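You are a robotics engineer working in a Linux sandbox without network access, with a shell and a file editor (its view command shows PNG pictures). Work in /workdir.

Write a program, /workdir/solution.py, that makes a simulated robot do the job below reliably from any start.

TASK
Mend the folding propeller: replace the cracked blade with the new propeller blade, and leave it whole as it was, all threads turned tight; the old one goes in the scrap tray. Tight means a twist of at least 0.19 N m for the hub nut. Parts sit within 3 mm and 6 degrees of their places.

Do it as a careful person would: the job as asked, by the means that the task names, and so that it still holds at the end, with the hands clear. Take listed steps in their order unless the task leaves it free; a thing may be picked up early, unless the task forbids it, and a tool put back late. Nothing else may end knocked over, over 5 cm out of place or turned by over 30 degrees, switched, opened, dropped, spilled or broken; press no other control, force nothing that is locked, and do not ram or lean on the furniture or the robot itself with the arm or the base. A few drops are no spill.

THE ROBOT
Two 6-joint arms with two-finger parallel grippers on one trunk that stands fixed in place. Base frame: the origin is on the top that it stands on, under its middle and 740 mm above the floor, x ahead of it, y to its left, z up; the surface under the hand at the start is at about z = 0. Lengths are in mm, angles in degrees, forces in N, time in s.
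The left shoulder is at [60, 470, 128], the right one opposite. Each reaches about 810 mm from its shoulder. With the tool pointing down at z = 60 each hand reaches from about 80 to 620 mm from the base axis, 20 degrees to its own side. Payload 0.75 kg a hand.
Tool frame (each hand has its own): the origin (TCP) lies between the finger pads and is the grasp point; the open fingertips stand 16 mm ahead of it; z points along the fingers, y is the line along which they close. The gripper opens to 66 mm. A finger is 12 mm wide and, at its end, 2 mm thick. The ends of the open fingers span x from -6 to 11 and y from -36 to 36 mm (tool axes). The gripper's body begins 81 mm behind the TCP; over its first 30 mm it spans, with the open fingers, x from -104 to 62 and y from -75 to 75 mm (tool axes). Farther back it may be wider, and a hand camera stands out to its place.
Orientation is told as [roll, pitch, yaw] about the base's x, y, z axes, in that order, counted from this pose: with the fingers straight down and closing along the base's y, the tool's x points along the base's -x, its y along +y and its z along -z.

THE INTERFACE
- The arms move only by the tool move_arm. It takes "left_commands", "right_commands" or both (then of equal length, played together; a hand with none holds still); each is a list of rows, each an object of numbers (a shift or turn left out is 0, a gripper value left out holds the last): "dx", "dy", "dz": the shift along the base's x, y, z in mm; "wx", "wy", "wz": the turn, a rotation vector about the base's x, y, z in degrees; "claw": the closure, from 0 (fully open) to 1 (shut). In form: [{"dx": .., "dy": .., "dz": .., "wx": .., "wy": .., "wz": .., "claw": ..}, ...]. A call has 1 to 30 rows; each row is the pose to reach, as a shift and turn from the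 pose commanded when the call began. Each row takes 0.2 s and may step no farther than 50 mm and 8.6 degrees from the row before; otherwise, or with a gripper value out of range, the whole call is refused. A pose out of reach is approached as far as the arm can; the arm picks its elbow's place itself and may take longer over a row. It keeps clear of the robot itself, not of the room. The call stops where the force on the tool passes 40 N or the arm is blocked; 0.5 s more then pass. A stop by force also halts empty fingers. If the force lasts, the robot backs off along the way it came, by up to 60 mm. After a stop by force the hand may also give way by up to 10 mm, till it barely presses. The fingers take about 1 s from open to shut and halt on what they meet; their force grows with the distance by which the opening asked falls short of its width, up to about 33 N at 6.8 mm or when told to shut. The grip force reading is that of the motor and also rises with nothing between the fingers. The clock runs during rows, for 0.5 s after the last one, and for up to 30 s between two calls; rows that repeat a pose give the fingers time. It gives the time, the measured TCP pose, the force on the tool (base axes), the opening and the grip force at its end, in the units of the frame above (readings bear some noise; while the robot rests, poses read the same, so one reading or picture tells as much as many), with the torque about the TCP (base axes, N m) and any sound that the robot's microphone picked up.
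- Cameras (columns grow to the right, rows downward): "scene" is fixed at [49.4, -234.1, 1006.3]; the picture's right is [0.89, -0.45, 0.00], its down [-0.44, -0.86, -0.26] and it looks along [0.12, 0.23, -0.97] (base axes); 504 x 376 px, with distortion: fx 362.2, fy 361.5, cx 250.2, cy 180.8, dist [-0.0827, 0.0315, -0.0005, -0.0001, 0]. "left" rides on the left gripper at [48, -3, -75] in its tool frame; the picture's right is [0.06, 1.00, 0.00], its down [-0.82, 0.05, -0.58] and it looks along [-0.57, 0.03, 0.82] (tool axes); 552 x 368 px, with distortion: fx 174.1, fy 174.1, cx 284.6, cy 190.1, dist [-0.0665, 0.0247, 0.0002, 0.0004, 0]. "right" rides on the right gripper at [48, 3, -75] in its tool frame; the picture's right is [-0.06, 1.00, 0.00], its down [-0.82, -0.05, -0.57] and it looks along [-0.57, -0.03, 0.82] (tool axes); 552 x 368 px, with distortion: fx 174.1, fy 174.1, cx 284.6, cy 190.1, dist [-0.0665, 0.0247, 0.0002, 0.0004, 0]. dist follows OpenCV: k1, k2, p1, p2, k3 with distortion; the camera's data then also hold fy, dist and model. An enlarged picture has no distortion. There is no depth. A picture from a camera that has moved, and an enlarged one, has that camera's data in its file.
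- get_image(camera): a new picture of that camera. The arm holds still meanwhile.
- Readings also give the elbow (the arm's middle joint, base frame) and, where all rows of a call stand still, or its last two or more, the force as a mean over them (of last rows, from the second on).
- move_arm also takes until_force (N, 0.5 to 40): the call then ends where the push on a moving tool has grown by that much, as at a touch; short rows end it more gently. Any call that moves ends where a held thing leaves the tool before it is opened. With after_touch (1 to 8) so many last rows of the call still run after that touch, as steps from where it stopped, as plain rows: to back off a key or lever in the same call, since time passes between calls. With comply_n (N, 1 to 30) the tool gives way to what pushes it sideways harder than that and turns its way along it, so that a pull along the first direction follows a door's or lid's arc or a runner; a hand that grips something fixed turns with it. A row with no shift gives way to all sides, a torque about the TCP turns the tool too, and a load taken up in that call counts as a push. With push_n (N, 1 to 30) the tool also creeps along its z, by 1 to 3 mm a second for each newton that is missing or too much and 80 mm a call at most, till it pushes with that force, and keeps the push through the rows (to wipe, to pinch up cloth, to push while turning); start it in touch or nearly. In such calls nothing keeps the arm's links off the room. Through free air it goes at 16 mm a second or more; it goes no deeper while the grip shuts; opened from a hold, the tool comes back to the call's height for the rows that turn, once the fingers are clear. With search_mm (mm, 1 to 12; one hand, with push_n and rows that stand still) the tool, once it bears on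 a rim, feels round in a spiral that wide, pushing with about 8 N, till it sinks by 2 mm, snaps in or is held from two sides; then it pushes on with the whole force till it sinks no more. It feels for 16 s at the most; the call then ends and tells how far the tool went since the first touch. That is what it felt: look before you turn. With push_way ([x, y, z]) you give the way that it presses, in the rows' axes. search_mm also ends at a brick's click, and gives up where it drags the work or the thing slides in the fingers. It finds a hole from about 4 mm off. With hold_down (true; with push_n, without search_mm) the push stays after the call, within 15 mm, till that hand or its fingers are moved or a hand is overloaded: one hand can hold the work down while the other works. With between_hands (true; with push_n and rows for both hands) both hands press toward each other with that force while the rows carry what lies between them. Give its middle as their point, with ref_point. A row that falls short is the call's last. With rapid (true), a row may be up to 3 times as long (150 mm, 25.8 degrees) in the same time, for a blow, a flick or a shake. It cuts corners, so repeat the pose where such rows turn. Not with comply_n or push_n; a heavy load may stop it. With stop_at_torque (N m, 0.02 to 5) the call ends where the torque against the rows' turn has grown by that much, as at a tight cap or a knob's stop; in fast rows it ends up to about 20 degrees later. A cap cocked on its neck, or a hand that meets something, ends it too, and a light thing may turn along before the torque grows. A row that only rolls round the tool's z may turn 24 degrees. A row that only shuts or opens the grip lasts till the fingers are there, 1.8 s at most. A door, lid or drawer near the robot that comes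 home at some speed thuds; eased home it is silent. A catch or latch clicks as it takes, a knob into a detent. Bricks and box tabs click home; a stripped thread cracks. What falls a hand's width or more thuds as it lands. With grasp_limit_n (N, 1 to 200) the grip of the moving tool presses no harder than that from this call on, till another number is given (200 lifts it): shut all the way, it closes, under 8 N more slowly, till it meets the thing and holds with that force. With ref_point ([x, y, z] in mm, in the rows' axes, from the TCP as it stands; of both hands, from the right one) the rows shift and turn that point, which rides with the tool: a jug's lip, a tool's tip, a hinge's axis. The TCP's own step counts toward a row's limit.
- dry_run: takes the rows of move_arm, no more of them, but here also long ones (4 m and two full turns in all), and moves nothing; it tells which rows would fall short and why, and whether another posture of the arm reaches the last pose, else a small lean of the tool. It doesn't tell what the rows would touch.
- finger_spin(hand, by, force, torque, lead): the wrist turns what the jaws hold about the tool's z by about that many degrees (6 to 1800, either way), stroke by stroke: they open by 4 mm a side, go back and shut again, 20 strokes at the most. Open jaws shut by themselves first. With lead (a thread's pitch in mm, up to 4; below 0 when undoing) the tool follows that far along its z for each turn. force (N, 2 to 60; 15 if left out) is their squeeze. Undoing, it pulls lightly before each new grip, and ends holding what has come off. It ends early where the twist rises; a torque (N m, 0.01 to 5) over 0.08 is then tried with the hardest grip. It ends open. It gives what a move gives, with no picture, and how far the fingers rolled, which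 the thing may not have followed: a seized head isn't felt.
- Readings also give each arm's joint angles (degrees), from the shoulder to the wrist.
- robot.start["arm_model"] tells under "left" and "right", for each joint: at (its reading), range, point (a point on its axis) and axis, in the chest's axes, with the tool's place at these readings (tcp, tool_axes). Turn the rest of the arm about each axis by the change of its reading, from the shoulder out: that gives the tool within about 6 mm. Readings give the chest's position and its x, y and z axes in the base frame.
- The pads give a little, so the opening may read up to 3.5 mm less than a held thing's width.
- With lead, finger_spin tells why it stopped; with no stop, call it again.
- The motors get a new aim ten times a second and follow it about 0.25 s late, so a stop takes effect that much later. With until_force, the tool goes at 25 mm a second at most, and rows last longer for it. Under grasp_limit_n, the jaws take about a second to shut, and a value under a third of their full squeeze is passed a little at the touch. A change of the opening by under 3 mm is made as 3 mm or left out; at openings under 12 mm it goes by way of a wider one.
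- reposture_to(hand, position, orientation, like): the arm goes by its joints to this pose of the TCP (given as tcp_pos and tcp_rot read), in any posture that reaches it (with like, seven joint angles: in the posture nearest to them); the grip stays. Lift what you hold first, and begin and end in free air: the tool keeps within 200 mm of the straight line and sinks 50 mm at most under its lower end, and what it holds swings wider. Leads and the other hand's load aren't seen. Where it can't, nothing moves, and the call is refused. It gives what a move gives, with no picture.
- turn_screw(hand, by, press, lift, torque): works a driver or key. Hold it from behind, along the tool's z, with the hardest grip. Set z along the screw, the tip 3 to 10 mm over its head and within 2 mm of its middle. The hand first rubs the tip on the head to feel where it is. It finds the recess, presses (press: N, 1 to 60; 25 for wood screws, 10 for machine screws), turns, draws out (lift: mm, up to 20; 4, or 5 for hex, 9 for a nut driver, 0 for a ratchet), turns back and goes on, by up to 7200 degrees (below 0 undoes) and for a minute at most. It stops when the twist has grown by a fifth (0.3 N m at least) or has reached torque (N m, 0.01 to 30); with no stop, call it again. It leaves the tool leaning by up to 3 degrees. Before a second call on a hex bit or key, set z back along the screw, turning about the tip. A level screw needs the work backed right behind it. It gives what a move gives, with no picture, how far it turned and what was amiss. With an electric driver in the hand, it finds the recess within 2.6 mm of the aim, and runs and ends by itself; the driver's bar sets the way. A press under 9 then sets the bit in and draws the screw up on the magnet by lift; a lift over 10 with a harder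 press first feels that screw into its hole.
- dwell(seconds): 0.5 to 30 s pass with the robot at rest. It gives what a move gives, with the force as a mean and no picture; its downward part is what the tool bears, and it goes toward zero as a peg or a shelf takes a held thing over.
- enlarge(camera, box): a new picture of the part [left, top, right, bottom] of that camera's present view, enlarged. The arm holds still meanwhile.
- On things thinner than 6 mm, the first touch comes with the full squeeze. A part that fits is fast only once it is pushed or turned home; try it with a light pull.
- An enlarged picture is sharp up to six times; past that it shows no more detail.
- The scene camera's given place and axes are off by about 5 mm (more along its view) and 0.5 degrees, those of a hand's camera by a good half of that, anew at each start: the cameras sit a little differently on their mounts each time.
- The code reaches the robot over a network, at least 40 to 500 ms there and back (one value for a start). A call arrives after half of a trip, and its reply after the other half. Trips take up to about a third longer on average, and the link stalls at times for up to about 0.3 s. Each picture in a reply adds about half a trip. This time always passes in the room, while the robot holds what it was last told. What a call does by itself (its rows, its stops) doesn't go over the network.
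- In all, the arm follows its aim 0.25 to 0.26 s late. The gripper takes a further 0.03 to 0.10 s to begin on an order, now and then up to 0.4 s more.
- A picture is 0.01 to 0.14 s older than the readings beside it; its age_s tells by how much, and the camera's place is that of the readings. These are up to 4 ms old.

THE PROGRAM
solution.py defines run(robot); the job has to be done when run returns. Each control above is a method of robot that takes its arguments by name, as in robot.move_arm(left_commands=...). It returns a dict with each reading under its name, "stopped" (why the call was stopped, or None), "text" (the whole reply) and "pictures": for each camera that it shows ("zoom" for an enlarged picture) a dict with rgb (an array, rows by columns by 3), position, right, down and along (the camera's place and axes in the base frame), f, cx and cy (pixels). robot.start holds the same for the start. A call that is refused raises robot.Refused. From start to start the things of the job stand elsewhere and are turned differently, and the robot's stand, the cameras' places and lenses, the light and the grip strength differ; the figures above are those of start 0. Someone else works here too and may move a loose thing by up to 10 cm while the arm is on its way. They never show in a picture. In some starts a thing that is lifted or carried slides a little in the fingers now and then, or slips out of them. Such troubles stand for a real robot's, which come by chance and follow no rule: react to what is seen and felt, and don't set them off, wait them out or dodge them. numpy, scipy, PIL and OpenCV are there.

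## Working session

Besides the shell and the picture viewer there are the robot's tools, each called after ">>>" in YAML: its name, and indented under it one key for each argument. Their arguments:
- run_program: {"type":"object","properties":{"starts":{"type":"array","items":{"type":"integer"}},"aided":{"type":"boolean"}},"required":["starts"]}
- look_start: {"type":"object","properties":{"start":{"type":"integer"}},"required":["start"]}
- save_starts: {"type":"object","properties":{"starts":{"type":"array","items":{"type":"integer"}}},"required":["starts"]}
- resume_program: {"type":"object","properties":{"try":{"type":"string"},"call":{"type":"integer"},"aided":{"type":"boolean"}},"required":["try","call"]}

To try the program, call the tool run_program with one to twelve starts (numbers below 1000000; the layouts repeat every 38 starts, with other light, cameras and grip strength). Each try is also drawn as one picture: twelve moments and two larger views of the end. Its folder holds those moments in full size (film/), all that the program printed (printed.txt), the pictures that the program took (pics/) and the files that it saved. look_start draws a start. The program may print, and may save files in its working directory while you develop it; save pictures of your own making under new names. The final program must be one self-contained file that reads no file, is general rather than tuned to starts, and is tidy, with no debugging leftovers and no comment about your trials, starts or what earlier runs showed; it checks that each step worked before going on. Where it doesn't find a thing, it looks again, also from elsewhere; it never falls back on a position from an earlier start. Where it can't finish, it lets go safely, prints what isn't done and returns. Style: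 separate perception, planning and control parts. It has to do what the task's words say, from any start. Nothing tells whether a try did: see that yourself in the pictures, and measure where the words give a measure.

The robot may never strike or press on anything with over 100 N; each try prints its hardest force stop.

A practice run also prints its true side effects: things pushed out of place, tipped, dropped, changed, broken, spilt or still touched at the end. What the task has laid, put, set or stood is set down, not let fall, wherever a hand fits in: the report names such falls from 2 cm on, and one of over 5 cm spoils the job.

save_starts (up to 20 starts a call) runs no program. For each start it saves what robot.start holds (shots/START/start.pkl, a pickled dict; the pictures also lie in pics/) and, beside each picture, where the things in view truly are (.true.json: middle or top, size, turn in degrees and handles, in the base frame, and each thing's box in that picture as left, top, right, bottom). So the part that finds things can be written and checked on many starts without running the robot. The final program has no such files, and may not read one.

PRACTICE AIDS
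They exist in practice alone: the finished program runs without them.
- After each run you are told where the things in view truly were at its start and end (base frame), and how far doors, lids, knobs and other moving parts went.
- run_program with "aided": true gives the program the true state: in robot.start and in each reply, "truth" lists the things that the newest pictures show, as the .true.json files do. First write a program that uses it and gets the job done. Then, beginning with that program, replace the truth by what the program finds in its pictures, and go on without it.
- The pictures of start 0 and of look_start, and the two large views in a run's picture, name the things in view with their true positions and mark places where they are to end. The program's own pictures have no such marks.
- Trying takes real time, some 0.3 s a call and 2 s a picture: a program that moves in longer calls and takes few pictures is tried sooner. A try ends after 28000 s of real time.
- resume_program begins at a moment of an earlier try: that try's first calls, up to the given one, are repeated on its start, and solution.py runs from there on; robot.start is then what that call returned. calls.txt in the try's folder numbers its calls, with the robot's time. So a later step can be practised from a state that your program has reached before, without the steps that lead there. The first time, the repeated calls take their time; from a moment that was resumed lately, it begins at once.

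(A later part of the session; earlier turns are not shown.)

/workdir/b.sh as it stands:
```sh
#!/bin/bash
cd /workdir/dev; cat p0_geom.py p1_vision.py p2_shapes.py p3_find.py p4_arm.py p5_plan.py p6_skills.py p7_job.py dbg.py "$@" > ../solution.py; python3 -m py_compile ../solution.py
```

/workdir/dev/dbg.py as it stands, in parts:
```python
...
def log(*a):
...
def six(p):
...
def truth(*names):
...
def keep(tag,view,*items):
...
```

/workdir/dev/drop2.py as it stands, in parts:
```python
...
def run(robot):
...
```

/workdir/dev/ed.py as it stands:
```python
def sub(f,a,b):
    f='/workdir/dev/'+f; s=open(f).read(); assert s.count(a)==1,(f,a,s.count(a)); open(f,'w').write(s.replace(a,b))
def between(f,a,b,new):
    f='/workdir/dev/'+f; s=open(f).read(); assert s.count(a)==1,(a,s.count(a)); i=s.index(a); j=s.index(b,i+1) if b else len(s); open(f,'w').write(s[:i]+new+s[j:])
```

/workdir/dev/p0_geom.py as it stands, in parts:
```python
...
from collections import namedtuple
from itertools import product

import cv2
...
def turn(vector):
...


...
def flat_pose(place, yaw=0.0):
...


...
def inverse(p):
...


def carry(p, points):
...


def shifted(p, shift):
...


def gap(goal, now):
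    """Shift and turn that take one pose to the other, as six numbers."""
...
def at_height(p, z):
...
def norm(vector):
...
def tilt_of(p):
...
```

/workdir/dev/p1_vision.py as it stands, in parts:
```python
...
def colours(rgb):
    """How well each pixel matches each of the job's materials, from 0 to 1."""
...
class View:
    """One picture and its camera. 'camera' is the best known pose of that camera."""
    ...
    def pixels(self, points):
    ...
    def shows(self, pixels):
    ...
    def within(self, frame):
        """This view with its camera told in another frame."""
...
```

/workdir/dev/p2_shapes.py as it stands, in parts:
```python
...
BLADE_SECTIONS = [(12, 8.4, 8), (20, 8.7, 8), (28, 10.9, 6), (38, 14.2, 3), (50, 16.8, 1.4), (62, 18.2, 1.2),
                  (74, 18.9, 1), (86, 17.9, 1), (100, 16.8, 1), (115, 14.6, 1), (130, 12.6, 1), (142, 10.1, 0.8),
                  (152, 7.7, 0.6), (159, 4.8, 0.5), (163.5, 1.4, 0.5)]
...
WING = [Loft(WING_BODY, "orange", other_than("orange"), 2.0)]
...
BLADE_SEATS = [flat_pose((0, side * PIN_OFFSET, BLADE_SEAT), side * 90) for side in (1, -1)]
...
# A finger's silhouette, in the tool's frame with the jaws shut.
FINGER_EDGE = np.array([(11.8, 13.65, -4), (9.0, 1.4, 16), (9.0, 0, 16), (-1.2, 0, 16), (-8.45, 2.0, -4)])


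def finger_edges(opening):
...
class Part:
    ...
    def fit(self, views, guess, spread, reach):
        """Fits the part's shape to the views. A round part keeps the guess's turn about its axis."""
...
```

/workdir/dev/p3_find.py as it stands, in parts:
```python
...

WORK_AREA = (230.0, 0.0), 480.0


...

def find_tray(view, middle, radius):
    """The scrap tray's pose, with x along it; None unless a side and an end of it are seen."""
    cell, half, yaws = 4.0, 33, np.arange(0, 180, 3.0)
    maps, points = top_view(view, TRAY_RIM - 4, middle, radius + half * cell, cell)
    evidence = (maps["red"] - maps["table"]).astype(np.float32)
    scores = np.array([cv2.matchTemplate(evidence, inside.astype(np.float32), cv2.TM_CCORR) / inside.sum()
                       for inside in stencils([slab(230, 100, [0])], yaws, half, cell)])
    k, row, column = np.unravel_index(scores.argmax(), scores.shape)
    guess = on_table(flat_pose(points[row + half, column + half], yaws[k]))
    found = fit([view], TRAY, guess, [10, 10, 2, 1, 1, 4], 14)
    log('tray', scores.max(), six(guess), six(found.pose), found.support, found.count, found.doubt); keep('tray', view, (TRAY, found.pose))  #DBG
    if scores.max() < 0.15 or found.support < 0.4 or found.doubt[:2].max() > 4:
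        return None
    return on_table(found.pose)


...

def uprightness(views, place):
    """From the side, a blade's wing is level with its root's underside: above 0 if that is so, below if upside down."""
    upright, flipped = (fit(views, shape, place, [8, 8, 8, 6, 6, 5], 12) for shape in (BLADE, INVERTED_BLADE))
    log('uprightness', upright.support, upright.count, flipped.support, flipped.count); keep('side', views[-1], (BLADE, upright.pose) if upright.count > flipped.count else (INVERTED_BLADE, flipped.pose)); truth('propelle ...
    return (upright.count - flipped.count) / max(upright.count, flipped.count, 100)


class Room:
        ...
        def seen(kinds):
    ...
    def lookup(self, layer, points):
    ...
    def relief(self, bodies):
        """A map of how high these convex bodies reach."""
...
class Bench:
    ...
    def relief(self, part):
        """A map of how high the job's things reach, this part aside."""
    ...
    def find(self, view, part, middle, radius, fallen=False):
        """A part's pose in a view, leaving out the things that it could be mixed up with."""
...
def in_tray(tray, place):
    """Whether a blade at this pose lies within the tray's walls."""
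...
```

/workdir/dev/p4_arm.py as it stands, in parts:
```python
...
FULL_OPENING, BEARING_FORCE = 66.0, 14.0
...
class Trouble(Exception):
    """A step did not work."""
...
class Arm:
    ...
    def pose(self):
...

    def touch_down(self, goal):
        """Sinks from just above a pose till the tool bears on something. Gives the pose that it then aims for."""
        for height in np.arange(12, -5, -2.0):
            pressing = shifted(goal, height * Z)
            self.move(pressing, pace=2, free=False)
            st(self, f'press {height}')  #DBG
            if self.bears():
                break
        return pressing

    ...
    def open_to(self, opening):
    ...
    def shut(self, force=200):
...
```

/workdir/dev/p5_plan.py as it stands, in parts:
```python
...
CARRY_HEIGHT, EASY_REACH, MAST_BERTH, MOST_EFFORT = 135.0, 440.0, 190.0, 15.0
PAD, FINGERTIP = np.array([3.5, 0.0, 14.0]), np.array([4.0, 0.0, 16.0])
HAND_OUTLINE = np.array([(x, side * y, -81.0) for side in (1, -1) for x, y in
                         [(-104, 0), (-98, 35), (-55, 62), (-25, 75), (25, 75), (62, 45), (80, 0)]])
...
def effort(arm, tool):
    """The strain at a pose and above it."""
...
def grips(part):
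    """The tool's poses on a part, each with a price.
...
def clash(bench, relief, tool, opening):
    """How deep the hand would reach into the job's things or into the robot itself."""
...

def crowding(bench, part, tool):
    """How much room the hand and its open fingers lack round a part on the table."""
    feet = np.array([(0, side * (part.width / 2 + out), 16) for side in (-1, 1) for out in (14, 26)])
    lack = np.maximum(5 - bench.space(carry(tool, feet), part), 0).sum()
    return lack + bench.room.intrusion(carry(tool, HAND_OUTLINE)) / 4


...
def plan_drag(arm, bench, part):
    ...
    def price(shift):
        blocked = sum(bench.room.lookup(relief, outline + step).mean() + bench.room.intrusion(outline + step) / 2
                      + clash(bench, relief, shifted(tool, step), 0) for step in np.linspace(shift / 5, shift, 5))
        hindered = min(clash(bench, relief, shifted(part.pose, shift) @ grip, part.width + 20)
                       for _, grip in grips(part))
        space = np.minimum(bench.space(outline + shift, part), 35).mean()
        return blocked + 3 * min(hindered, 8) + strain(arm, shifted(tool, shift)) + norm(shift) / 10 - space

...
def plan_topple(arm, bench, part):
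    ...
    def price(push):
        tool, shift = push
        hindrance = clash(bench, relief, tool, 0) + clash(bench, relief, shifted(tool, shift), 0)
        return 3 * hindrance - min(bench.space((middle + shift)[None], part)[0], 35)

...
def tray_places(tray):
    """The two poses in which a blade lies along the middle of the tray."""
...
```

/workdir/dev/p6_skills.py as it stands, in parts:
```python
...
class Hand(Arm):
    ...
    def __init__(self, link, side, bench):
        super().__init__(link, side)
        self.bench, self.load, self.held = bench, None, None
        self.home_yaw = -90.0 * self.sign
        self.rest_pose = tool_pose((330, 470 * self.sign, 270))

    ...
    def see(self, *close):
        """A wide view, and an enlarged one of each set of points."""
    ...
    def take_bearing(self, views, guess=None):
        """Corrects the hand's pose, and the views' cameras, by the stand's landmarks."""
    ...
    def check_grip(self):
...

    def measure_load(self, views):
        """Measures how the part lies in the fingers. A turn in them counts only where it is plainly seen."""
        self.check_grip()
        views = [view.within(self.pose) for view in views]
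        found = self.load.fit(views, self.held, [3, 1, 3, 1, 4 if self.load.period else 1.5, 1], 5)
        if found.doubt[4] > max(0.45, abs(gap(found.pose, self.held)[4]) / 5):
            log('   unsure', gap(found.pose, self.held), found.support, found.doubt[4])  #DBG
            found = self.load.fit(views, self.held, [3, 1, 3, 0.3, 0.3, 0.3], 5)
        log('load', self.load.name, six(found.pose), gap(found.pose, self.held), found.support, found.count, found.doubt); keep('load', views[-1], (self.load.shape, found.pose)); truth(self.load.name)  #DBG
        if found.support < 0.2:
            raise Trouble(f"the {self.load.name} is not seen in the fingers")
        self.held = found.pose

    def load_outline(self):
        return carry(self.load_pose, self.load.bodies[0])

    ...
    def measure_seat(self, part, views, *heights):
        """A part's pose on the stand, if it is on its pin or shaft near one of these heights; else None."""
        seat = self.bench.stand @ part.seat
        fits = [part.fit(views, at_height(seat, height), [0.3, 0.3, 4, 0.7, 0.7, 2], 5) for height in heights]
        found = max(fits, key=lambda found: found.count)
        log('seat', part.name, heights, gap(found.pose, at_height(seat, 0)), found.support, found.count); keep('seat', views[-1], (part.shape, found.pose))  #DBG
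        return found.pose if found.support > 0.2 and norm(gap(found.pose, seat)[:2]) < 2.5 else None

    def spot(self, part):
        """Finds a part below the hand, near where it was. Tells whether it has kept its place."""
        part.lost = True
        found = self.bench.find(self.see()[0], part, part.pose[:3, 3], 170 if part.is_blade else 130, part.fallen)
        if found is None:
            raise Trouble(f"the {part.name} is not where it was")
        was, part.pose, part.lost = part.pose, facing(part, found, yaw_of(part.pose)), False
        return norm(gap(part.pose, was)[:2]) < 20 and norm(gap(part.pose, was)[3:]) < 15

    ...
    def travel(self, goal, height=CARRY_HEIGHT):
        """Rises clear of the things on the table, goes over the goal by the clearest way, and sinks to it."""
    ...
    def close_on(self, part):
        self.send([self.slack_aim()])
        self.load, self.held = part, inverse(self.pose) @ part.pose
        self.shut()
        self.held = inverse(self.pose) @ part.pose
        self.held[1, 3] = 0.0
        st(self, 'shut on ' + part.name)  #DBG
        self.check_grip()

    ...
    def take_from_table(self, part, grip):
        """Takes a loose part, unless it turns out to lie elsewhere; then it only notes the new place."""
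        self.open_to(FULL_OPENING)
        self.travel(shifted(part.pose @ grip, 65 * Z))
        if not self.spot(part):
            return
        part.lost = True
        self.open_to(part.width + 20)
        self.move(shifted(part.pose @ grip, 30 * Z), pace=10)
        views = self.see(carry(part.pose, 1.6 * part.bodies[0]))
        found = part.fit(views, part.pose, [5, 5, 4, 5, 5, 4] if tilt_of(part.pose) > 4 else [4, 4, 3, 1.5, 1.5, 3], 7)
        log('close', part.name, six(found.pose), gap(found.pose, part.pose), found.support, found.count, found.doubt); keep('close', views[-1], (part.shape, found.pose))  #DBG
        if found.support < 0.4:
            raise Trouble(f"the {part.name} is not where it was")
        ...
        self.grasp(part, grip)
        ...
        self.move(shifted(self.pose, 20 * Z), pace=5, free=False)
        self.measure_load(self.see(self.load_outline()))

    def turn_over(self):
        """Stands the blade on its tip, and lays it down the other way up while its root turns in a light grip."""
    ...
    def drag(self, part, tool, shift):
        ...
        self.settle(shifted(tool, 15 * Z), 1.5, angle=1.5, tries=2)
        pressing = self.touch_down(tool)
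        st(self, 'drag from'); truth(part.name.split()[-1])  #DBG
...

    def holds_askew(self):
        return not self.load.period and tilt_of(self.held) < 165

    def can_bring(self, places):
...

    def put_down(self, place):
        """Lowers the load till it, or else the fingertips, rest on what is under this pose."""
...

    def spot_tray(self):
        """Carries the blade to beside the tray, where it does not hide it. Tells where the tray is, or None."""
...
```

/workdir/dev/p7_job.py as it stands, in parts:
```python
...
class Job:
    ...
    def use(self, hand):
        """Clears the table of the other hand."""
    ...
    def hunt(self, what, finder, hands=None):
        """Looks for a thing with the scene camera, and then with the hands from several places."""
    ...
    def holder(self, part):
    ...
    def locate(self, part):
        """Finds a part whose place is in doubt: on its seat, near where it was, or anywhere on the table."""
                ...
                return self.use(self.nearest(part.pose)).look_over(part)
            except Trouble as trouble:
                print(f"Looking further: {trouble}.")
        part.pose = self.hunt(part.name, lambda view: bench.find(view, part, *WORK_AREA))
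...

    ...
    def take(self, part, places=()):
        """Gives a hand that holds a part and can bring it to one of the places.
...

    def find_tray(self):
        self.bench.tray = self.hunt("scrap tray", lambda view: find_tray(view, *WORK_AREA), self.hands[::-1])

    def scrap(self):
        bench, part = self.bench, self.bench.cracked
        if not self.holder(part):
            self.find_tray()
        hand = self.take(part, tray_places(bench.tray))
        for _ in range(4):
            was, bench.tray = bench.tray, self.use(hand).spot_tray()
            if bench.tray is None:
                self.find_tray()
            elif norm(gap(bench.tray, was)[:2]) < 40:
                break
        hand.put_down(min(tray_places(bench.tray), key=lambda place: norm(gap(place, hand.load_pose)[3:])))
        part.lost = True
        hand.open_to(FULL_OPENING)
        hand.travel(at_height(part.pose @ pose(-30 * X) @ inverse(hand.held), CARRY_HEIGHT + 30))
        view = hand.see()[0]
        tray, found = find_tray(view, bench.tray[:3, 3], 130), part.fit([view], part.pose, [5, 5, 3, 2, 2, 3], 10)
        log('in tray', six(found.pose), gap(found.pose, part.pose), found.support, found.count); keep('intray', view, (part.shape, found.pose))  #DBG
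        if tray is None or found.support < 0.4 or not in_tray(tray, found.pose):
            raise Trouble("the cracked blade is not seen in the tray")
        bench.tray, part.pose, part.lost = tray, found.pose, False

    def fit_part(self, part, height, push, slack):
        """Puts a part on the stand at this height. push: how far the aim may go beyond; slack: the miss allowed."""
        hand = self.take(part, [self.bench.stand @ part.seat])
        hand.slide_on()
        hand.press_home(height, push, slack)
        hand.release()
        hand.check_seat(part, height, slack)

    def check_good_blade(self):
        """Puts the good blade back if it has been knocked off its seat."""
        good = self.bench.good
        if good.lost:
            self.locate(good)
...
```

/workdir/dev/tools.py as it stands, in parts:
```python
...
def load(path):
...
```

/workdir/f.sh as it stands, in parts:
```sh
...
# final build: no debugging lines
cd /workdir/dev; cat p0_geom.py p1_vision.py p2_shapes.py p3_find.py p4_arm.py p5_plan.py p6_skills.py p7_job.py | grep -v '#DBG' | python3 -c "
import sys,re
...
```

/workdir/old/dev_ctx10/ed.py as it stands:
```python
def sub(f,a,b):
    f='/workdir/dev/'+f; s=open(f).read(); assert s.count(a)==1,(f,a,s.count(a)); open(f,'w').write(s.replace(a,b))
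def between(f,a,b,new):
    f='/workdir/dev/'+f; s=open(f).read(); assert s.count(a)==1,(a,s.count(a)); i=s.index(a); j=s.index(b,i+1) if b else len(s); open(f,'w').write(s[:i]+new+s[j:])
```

```bash
cd /workdir/dev; cat > /tmp/e.py <<'E'
import sys; sys.path.insert(0,'/workdir/dev')
from ed import *
sub('p5_plan.py','PAD, FINGERTIP = np.array([3.5, 0.0, 14.0]), np.array([4.0, 0.0, 16.0])\n','')
sub('p2_shapes.py',"(-1.2, 0, 16), (-8.45, 2.0, -4)])\n","(-1.2, 0, 16), (-8.45, 2.0, -4)])\nPAD, FINGERTIP = np.array([3.5, 0.0, 14.0]), np.array([4.0, 0.0, 16.0])\n")
sub('p3_find.py','def find_tray(view','''def find_in_fingers(views, part, held):
    """A held part's pose in the tool's frame, or None. A turn in the fingers counts only where it is plainly seen."""
    found = part.fit(views, held, [3, 1, 3, 1, 4 if part.period else 1.5, 1], 5)
    if found.doubt[4] > max(0.45, abs(gap(found.pose, held)[4]) / 5):
        log('   unsure', gap(found.pose, held), found.support, found.doubt[4])  #DBG
        found = part.fit(views, held, [3, 1, 3, 0.3, 0.3, 0.3], 5)
    if found.support < 0.3:
        swung = [pose(PAD, turn(angle * Y)) @ pose(-PAD) @ held for angle in range(-48, 49, 12)]
        turned = max((part.fit(views, guess, [4, 1, 4, 2, 6, 3], 7) for guess in swung), key=lambda found: found.count)
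        log('   swung', six(turned.pose), turned.support, turned.count, turned.doubt, 'was', found.support, found.count)  #DBG
        if turned.support > 0.45 and turned.count > 2 * found.count:
            found = turned
    log('load', part.name, six(found.pose), gap(found.pose, held), found.support, found.count, found.doubt); keep('load', views[-1], (part.shape, found.pose)); keep('loadw', views[0], (part.shape, found.pose)); truth(part.name)  #DBG
    return found.pose if found.support > 0.2 else None


def find_tray(view''')
between('p6_skills.py','    def measure_load(self, views):','    def load_outline(self):','''    def measure_load(self, views):
        self.check_grip()
        held = find_in_fingers([view.within(self.pose) for view in views], self.load, self.held)
        if held is None:
            self.sees_load = False
            raise Trouble(f"the {self.load.name} is not seen in the fingers")
        self.held = held

''')
sub('p6_skills.py','self.bench, self.load, self.held = bench, None, None','self.bench, self.load, self.held, self.sees_load = bench, None, None, True')
sub('p6_skills.py','        self.load, self.held = part, inverse(self.pose) @ part.pose\n        self.shut()','        self.load, self.held, self.sees_load = part, inverse(self.pose) @ part.pose, True\n        self.shut()')
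E
python3 /tmp/e.py
cat > off.py <<'E'
# offline replay: python3 off.py RUN LASTCALL  (needs a debug build in /tmp/offsol.py)
import sys,os,subprocess
run_,last=sys.argv[1],int(sys.argv[2])
src=''.join(open('/workdir/dev/'+f).read() for f in 'p0_geom.py p1_vision.py p2_shapes.py p3_find.py p4_arm.py p5_plan.py p6_skills.py p7_job.py dbg.py'.split())
src+=f"\nREPLAY=({run_!r},{last})\n"+''.join(open('/workdir/dev/'+f).read() for f in sys.argv[3:])
os.makedirs('/tmp/off',exist_ok=True); os.chdir('/tmp/off'); os.system('rm -f /tmp/off/*')
open('sol.py','w').write(src); sys.path.insert(0,'.')
import sol
class R:
    start=None
    class Refused(Exception): pass
    def __getattr__(s,n): raise SystemExit
sol.run(R())
E
time python3 off.py 048_start142 523 drop2.py; tail -5 /tmp/off/log.txt; cp /tmp/off/v523_load.png /tmp/a1.png; cp /tmp/off/v523_loadw.png /tmp/a2.png;  python3 off.py 048_start149 217 drop2.py; tail -5 /tmp/off/log.txt; python3 /workdir/mont.py /tmp/m.png 2 1 /tmp/a1.png /tmp/a2.png /tmp/off/v217_load.png /tmp/off/v217_loadw.png
```

```text
drops [('cracked blade', 1, 'carry', 0.32), ('new blade', 1, 'carry', 0.66)]
Could not put the cracked blade in the scrap tray: the held thing left the tool.
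Could not put the cracked blade in the scrap tray: the right arm did not get there: stopped in row 4 (right hand): the force on the tool passed its limit at 50 N (the readings are from after the stop); the commanded pose is now the measured one.
Could not put the cracked blade in the scrap tray: the right arm did not get there: stopped in row 5 (right hand): the force on the tool passed its limit at 51 N (the readings are from after the stop); the commanded pose is now the measured one.
Could not put the cracked blade in the scrap tray: the right arm did not get there: stopped in row 4 (right hand): the force on the tool passed its limit at 49 N (the readings are from after the stop); the commanded pose is now the measured one.
#513 close cracked blade [ 219.98   50.22    7.93   -0.75   -2.36 -124.57] [-0.27 -0.36 -1.69 -0.01  0.97  0.31] 0.84 245 [0.16 0.2  0.28 0.4  0.49 0.08]
#520 shut on cracked blade right [201.65  39.44  25.39   1.46 -13.13  55.97] F [-2.0, 11.7, -0.5] T [-0.2, -0.06, -0.01] w 17.60 g 33.00 t 1267.60
#523    swung [ -9.57   0.45  23.47  -0.49 -23.04 178.24] 0.79 129 [0.55 0.07 0.73 0.58 0.3  0.33] was 0.16 32
#523 load cracked blade [ -9.57   0.45  23.47  -0.49 -23.04 178.24] [ 5.15  0.45  2.34 -0.32  7.57 -2.59] 0.79 129 [0.55 0.07 0.73 0.58 0.3  0.33]
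#523    truth cracked blade [181.0, -5.0, 41.0] -123.00 10
drops [('cracked blade', 1, 'carry', 0.29), ('new blade', 1, 'carry', 0.83)]
Could not put the cracked blade in the scrap tray: the held thing left the tool.
#212 tray 0.11 [ 314.83 -245.81    0.      0.      0.    159.  ] [ 311.9  -251.48   -0.17    0.14   -0.19  160.11] 0.91 30 [1.39 1.63 1.97 0.99 0.91 0.59]
#214 tray 0.97 [ 326. -248.    0.    0.    0.  159.] [ 326.84 -249.87   -2.91   -1.03   -1.35  158.41] 0.81 191 [0.72 1.05 1.86 0.83 0.62 0.32]
#217    swung [  -3.17   -0.6    31.34   -0.85  -40.55 -178.54] 0.89 133 [0.43 0.09 0.73 0.43 0.18 0.35] was 0.17 31
#217 load cracked blade [  -3.17   -0.6    31.34   -0.85  -40.55 -178.54] [ 6.82  0.73  4.51 -0.68 17.98 -1.37] 0.89 133 [0.43 0.09 0.73 0.43 0.18 0.35]
#217    truth cracked blade [325.0, -248.0, 50.0] 159.00 17
real	1m17.474s
user	1m17.454s
sys	0m0.144s
```

View /tmp/m.png

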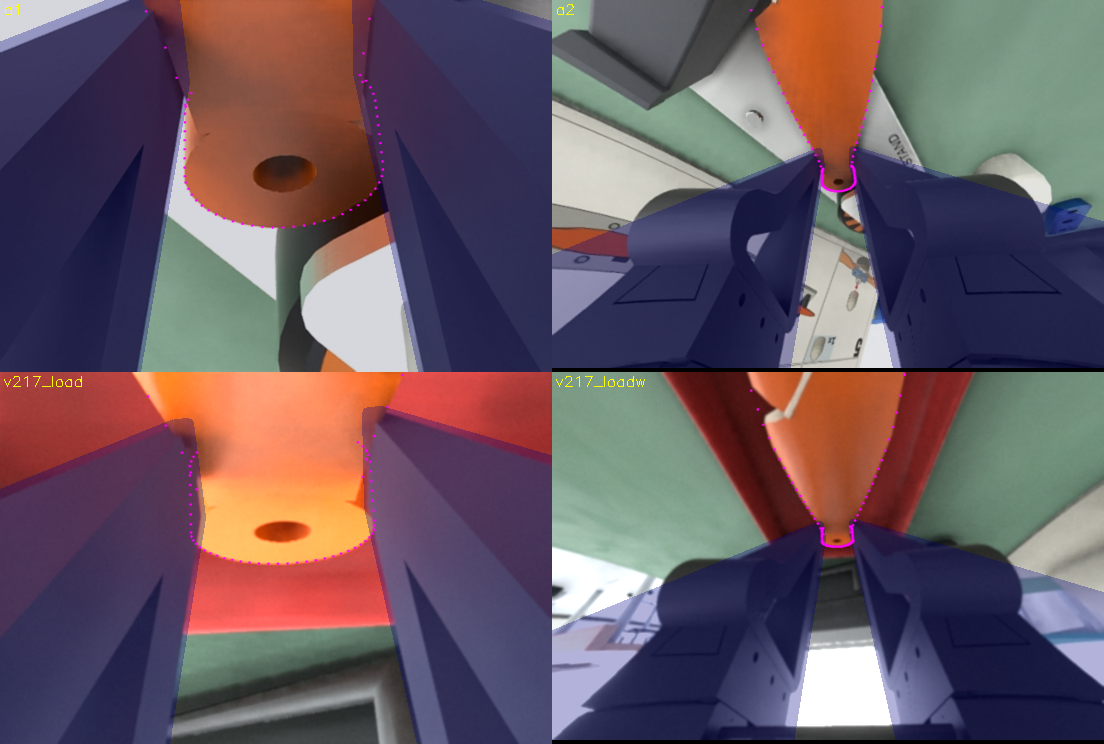

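```bash
cd /workdir/dev; cat > /tmp/e.py <<'E'
import sys; sys.path.insert(0,'/workdir/dev')
from ed import *
sub('p3_find.py',"; keep('loadw', views[0], (part.shape, found.pose))","")
# blind put-down
sub('p6_skills.py','''        return not self.load.period and tilt_of(self.held) < 165
''','''        return not self.sees_load or tilt_of(self.held) < (150 if self.load.period else 165)
''')
sub('p6_skills.py','''        self.measure_load(self.see(self.load_outline()))
        goal = place @ inverse(self.held)
''','''        if self.sees_load:
            self.measure_load(self.see(self.load_outline()))
        goal = place @ inverse(self.held)
''')
# deeper touch for drags
between('p4_arm.py','    def touch_down(self, goal):','            pressing = shifted','''    def touch_down(self, goal, beyond=4.0):
        """Sinks from just above a pose till the tool bears on something. Gives the pose that it then aims for."""
        for height in np.arange(12, -beyond - 1, -2.0):
''')
sub('p6_skills.py','pressing = self.touch_down(tool)','pressing = self.touch_down(tool, 16.0)')
# bearing before finding a fallen part
sub('p6_skills.py','''        part.lost = True
        found = self.bench.find(self.see()[0], part,''','''        part.lost, view = True, self.see()[0]
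        if part.fallen and norm(gap(part.pose, self.bench.stand)[:2]) < 150:
            with suppress(Trouble):
                self.take_bearing([view])
        found = self.bench.find(view, part,''')
sub('p0_geom.py','from itertools import product\n','from contextlib import suppress\nfrom itertools import product\n')
# the wing on its rest
sub('p3_find.py','def uprightness(','''def wing_lies_at(view, place):
    """Whether a blade's wing points the way of this pose, and is not swung about its pin."""
    found = fit([view], WING, place, [1, 1, 2, 1, 2, 4], 8)
    log('wing', gap(found.pose, place), found.support, found.count); keep('wing', view, (WING, found.pose))  #DBG
    return found.support > 0.4 and abs(gap(found.pose, place)[5]) < 4


def uprightness(''')
sub('p6_skills.py','''        return found.pose if found.support > 0.2 and norm(gap(found.pose, seat)[:2]) < 2.5 else None
''','''        if found.support < 0.2 or norm(gap(found.pose, seat)[:2]) > 2.5:
            return None
        return None if part.is_blade and not wing_lies_at(views[0], at_height(seat, found.pose[2, 3])) else found.pose
''')
between('p7_job.py','    def find_tray(self):','    def fit_part(','''    def find_tray(self):
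        self.bench.tray = self.hunt("scrap tray", lambda view: find_tray(view, *TRAY_AREA), self.hands[::-1])

    def update_tray(self, seen):
        """Notes where a hand saw the tray, or else looks for it. Tells whether it has kept its place."""
        was = self.bench.tray
        if seen is None:
            self.find_tray()
        else:
            self.bench.tray = seen
        return norm(gap(self.bench.tray, was)[:2]) < (10 if seen is None else 40)

    def scrap(self):
        bench, part = self.bench, self.bench.cracked
        if not self.holder(part):
            self.find_tray()
            if part.lost:
                self.locate(part)
            if in_tray(bench.tray, part.pose) and hindrance(bench, bench.relief(part), part, part.pose) > 3:
                return
        hand = self.take(part, tray_places(bench.tray))
        for _ in range(4):
            if self.update_tray(self.use(hand).spot_tray()):
                break
        self.use(hand).put_down(min(tray_places(bench.tray), key=lambda place: norm(gap(place, hand.load_pose)[3:])))
        part.lost = True
        hand.open_to(FULL_OPENING)
        hand.travel(at_height(part.pose @ pose(-30 * X) @ inverse(hand.held), CARRY_HEIGHT + 30))
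        view = hand.see()[0]
        found = part.fit([view], part.pose, [5, 5, 3, 2, 2, 3], 10)
        log('in tray', six(found.pose), gap(found.pose, part.pose), found.support, found.count); keep('intray', view, (part.shape, found.pose))  #DBG
        self.update_tray(find_tray(view, bench.tray[:3, 3], 130))
        if found.support < 0.4 or not in_tray(bench.tray, found.pose):
            raise Trouble("the cracked blade is not seen in the tray")
        part.pose, part.lost = found.pose, False

''')
sub('p3_find.py','WORK_AREA = (230.0, 0.0), 480.0\n','WORK_AREA, TRAY_AREA = ((230.0, 0.0), 480.0), ((230.0, 0.0), 560.0)\n')
sub('p5_plan.py','def crowding(','''def hindrance(bench, relief, part, place):
    """How deep the hand would reach into other things with the best grip on a part that lies at this pose."""
    return min(clash(bench, relief, place @ grip, part.width + 20) for _, grip in grips(part))


def crowding(''')
sub('p5_plan.py','''        hindered = min(clash(bench, relief, shifted(part.pose, shift) @ grip, part.width + 20)
                       for _, grip in grips(part))
''','''        hindered = hindrance(bench, relief, part, shifted(part.pose, shift))
''')
sub('p5_plan.py','''        hindrance = clash(bench, relief, tool, 0) + clash(bench, relief, shifted(tool, shift), 0)
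        return 3 * hindrance - min''','''        blocked = clash(bench, relief, tool, 0) + clash(bench, relief, shifted(tool, shift), 0)
        return 3 * blocked - min''')
sub('p7_job.py','''            except Trouble as trouble:
                print(f"Could not {name}: {trouble}.")''','''            except (Trouble, ValueError, cv2.error) as trouble:
                if not isinstance(trouble, Trouble): log(traceback.format_exc()); print('EXCEPTION', traceback.format_exc())  #DBG
                print(f"Could not {name}: {trouble}.")''')
E
python3 /tmp/e.py; grep -n 'hand.load_pose)\[3:\]' p7_job.py
```

```text
174:        self.use(hand).put_down(min(tray_places(bench.tray), key=lambda place: norm(gap(place, hand.load_pose)[3:])))
```

```bash
cd /workdir/dev; nproc; cat > /tmp/e.py <<'E'
import sys; sys.path.insert(0,'/workdir/dev')
from ed import *
sub('p7_job.py',"self.use(hand).put_down(min(tray_places(bench.tray), key=lambda place: norm(gap(place, hand.load_pose)[3:])))","self.use(hand).put_down(hand.easiest(tray_places(bench.tray)))")
sub('p6_skills.py','''    def put_down(self, place):''','''    def easiest(self, places):
        return min(places, key=lambda place: effort(self, place @ inverse(self.held))
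                   + norm(gap(place, self.load_pose)[3:]) / 20)

    def put_down(self, place):''')
sub('off.py',"os.makedirs('/tmp/off',exist_ok=True); os.chdir('/tmp/off'); os.system('rm -f /tmp/off/*')","D='/tmp/off/'+run_; os.makedirs(D,exist_ok=True); os.chdir(D); os.system('rm -rf '+D+'/*')")
E
python3 /tmp/e.py; rm -rf /tmp/off; (for s in 130 131 132 133 134 135 136 137 138 139 140 141; do echo 046_start$s 900; done; echo 048_start143 403 drop2.py) | OMP_NUM_THREADS=1 timeout 560 xargs -P 4 -L1 python3 off.py > /tmp/o.txt 2>&1; grep -H ' wing \|swung' /tmp/off/*/log.txt | cut -c9-200; grep -v mended /tmp/o.txt | tail
```

```text
2
/046_start130/log.txt:#237 wing [-0.37  0.09 -0.24 -0.07 -0.48 -0.14] 0.62 98
/046_start131/log.txt:#258 wing [-0.4   0.07 -0.8   0.13 -0.44  0.03] 0.79 125
/046_start132/log.txt:#246 wing [-0.43 -0.48 -0.22 -0.17 -0.44  0.09] 0.67 106
/046_start133/log.txt:#222 wing [ 0.38 -0.73 -2.17  1.   -1.27 -0.73] 0.71 112
/046_start134/log.txt:#238 wing [-0.1  -0.29 -0.95  0.07 -0.44  0.09] 0.67 106
/046_start135/log.txt:#237 wing [-0.52 -0.13 -0.34 -0.13 -0.59 -0.03] 0.68 107
/046_start136/log.txt:#243    swung [21.99 -0.26 12.2  -0.57 23.97 -0.89] 0.28 79 [0.38 0.11 0.4  1.38 4.48 2.26] was 0.25 70
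/046_start136/log.txt:#249 wing [-0.09  0.13  0.91 -0.69 -0.5  -0.02] 0.38 60
/046_start137/log.txt:#276 wing [-0.2  -0.13  1.12 -0.76 -0.43 -0.27] 0.60 95
/046_start137/log.txt:#281 wing [-0.28  0.27  0.03 -0.04 -0.08  0.05] 1.00 77
/046_start138/log.txt:#243 wing [-0.28 -0.79 -0.46 -0.03 -0.2   0.34] 0.72 113
/046_start139/log.txt:#245 wing [-0.39  0.26 -0.06 -0.21 -0.19 -0.16] 0.66 104
/046_start140/log.txt:#240 wing [-0.03 -0.55 -0.77  0.16 -0.17  0.14] 0.69 109
/046_start141/log.txt:#238 wing [-0.64 -0.3   0.56 -0.06 -0.13  0.53] 0.61 97
    ~~~~~~~~~^^^^^^^
  File "/tmp/off/048_start143/sol.py", line 943, in send
    reply = self.link.call("move_arm", **{f"{self.side}_commands": rows}, **options)
  File "/tmp/off/048_start143/sol.py", line 842, in call
    reply = getattr(self.robot, name)(**arguments)
  File "/tmp/off/048_start143/sol.py", line 2086, in f
    n,k,r=self.old.pop(0); assert n==name,(n,name,_N[0])
                                  ^^^^^^^
AssertionError: ('get_image', 'move_arm', 336)
```

```bash
cd /tmp/off; python3 /workdir/mont.py /tmp/m.png 2 1.3 046_start136/v249_wing.png 046_start130/v237_wing.png 046_start137/v281_wing.png 046_start133/v222_wing.png
```

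```text
(no output)
```

View /tmp/m.png

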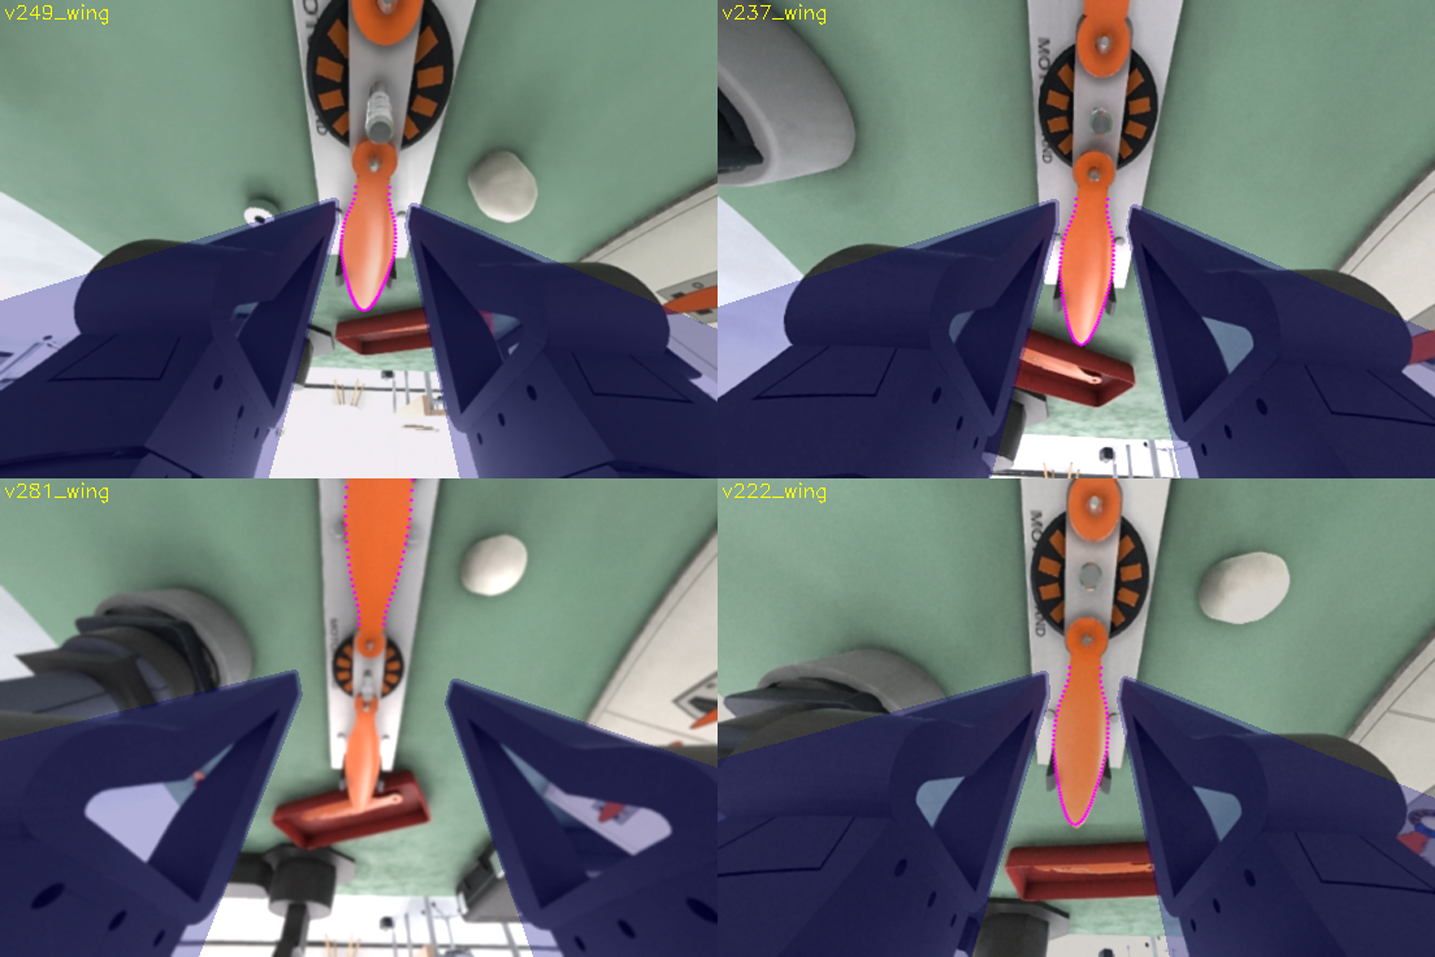

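```bash
cd /tmp/off/046_start130; cat > /tmp/t.py <<'E'
import sys,glob,pickle,numpy as np
sys.path.insert(0,'/tmp/off/046_start130')
import sol; from sol import *
def load(f):
    d,P=pickle.load(open(f,'rb')); v=View.__new__(View); v.__dict__=d; v.image=v.image.astype(np.float32); return v,P[0]
def share(v,place):
    spots=np.array([(x,y,1) for x in np.arange(50,150,2.) for y in np.linspace(-0.8,0.8,9)*np.interp(x,*np.array(BLADE_SECTIONS).T[:2])])
    px=v.pixels(carry(place,spots)); seen=v.shows(px); k=colours(v.lookup(v.image,px))
    return np.maximum(k['orange'],k['wood'])[seen].mean(), seen.mean()
for f in sorted(glob.glob('/tmp/off/046*/v*_wing.pkl')):
    v,p=load(f); out=[]
    for a in (0,6,-8,12,-15,20):
        g=p@flat_pose((0,0,0),a); r=fit([v],WING,g,[1,1,2,1,2,4],8); out.append(f'{r.support:.2f}/{gap(r.pose,g)[5]:+.0f}/{share(v,g)[0]:.2f}')
    print(f[9:22],out)
v,p=load('/workdir/runs/048_start143/v401_bearing.pkl'); g=p@BLADE_SEATS[0]; r=fit([v],WING,g,[1,1,2,1,2,4],8); print(r.support,gap(r.pose,g),share(v,g))
E
python3 /tmp/t.py
```

```text
046_start130/ ['0.63/-0/0.57', '0.63/-6/0.33', '0.62/+8/0.45', '0.63/-12/0.22', '0.62/+15/0.29', '0.00/+0/0.12']
046_start131/ ['0.78/+0/0.69', '0.78/-6/0.42', '0.78/+8/0.51', '0.78/-12/0.28', '0.78/+15/0.34', '0.00/+0/0.15']
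046_start132/ ['0.67/+0/0.69', '0.67/-6/0.49', '0.66/+8/0.65', '0.67/-12/0.28', '0.67/+15/0.42', '0.00/+0/0.16']
046_start133/ ['0.71/-0/0.93', '0.71/-6/0.57', '0.70/+8/0.48', '0.72/-12/0.27', '0.70/+15/0.24', '0.00/+0/0.12']
046_start134/ ['0.69/-0/0.53', '0.68/-6/0.32', '0.68/+8/0.41', '0.68/-12/0.22', '0.68/+15/0.26', '0.00/+0/0.16']
046_start135/ ['0.68/-0/0.59', '0.68/-6/0.34', '0.68/+8/0.48', '0.68/-12/0.22', '0.68/+15/0.27', '0.00/+0/0.13']
046_start136/ ['0.39/-0/0.28', '0.39/-6/0.16', '0.37/+8/0.25', '0.39/-12/0.08', '0.39/+15/0.29', '0.00/+0/0.08']
046_start137/ ['0.59/+0/0.51', '0.60/-6/0.29', '0.61/+8/0.52', '0.60/-12/0.19', '0.60/+15/0.33', '0.00/+0/0.11']
046_start137/ ['1.00/-0/1.00', '1.00/-6/0.85', '1.00/+8/0.73', '1.00/-12/0.60', '1.00/+15/0.46', '0.00/+0/0.29']
046_start138/ ['0.72/+0/0.63', '0.72/-6/0.38', '0.72/+8/0.48', '0.72/-12/0.26', '0.72/+15/0.28', '0.00/+0/0.15']
046_start139/ ['0.67/+0/0.70', '0.67/-6/0.46', '0.68/+8/0.58', '0.67/-12/0.34', '0.67/+15/0.38', '0.00/+0/0.21']
046_start140/ ['0.70/-0/0.63', '0.70/-6/0.38', '0.70/+8/0.48', '0.69/-12/0.26', '0.70/+15/0.29', '0.00/+0/0.14']
046_start141/ ['0.61/+0/0.48', '0.61/-6/0.29', '0.61/+8/0.39', '0.61/-12/0.20', '0.62/+15/0.30', '0.00/+0/0.09']
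0.0 [0. 0. 0. 0. 0. 0.] (np.float32(0.28176787), np.float64(0.41555555555555557))
```

```bash
cd /workdir/dev; python3 - <<'E'
from ed import *
sub('p3_find.py',"return found.support > 0.4 and abs(gap(found.pose, place)[5]) < 4","return found.support > 0.15 and abs(gap(found.pose, place)[5]) < 4")
E
cd ..; ./b.sh drop2.py
```

```text
(no output)
```

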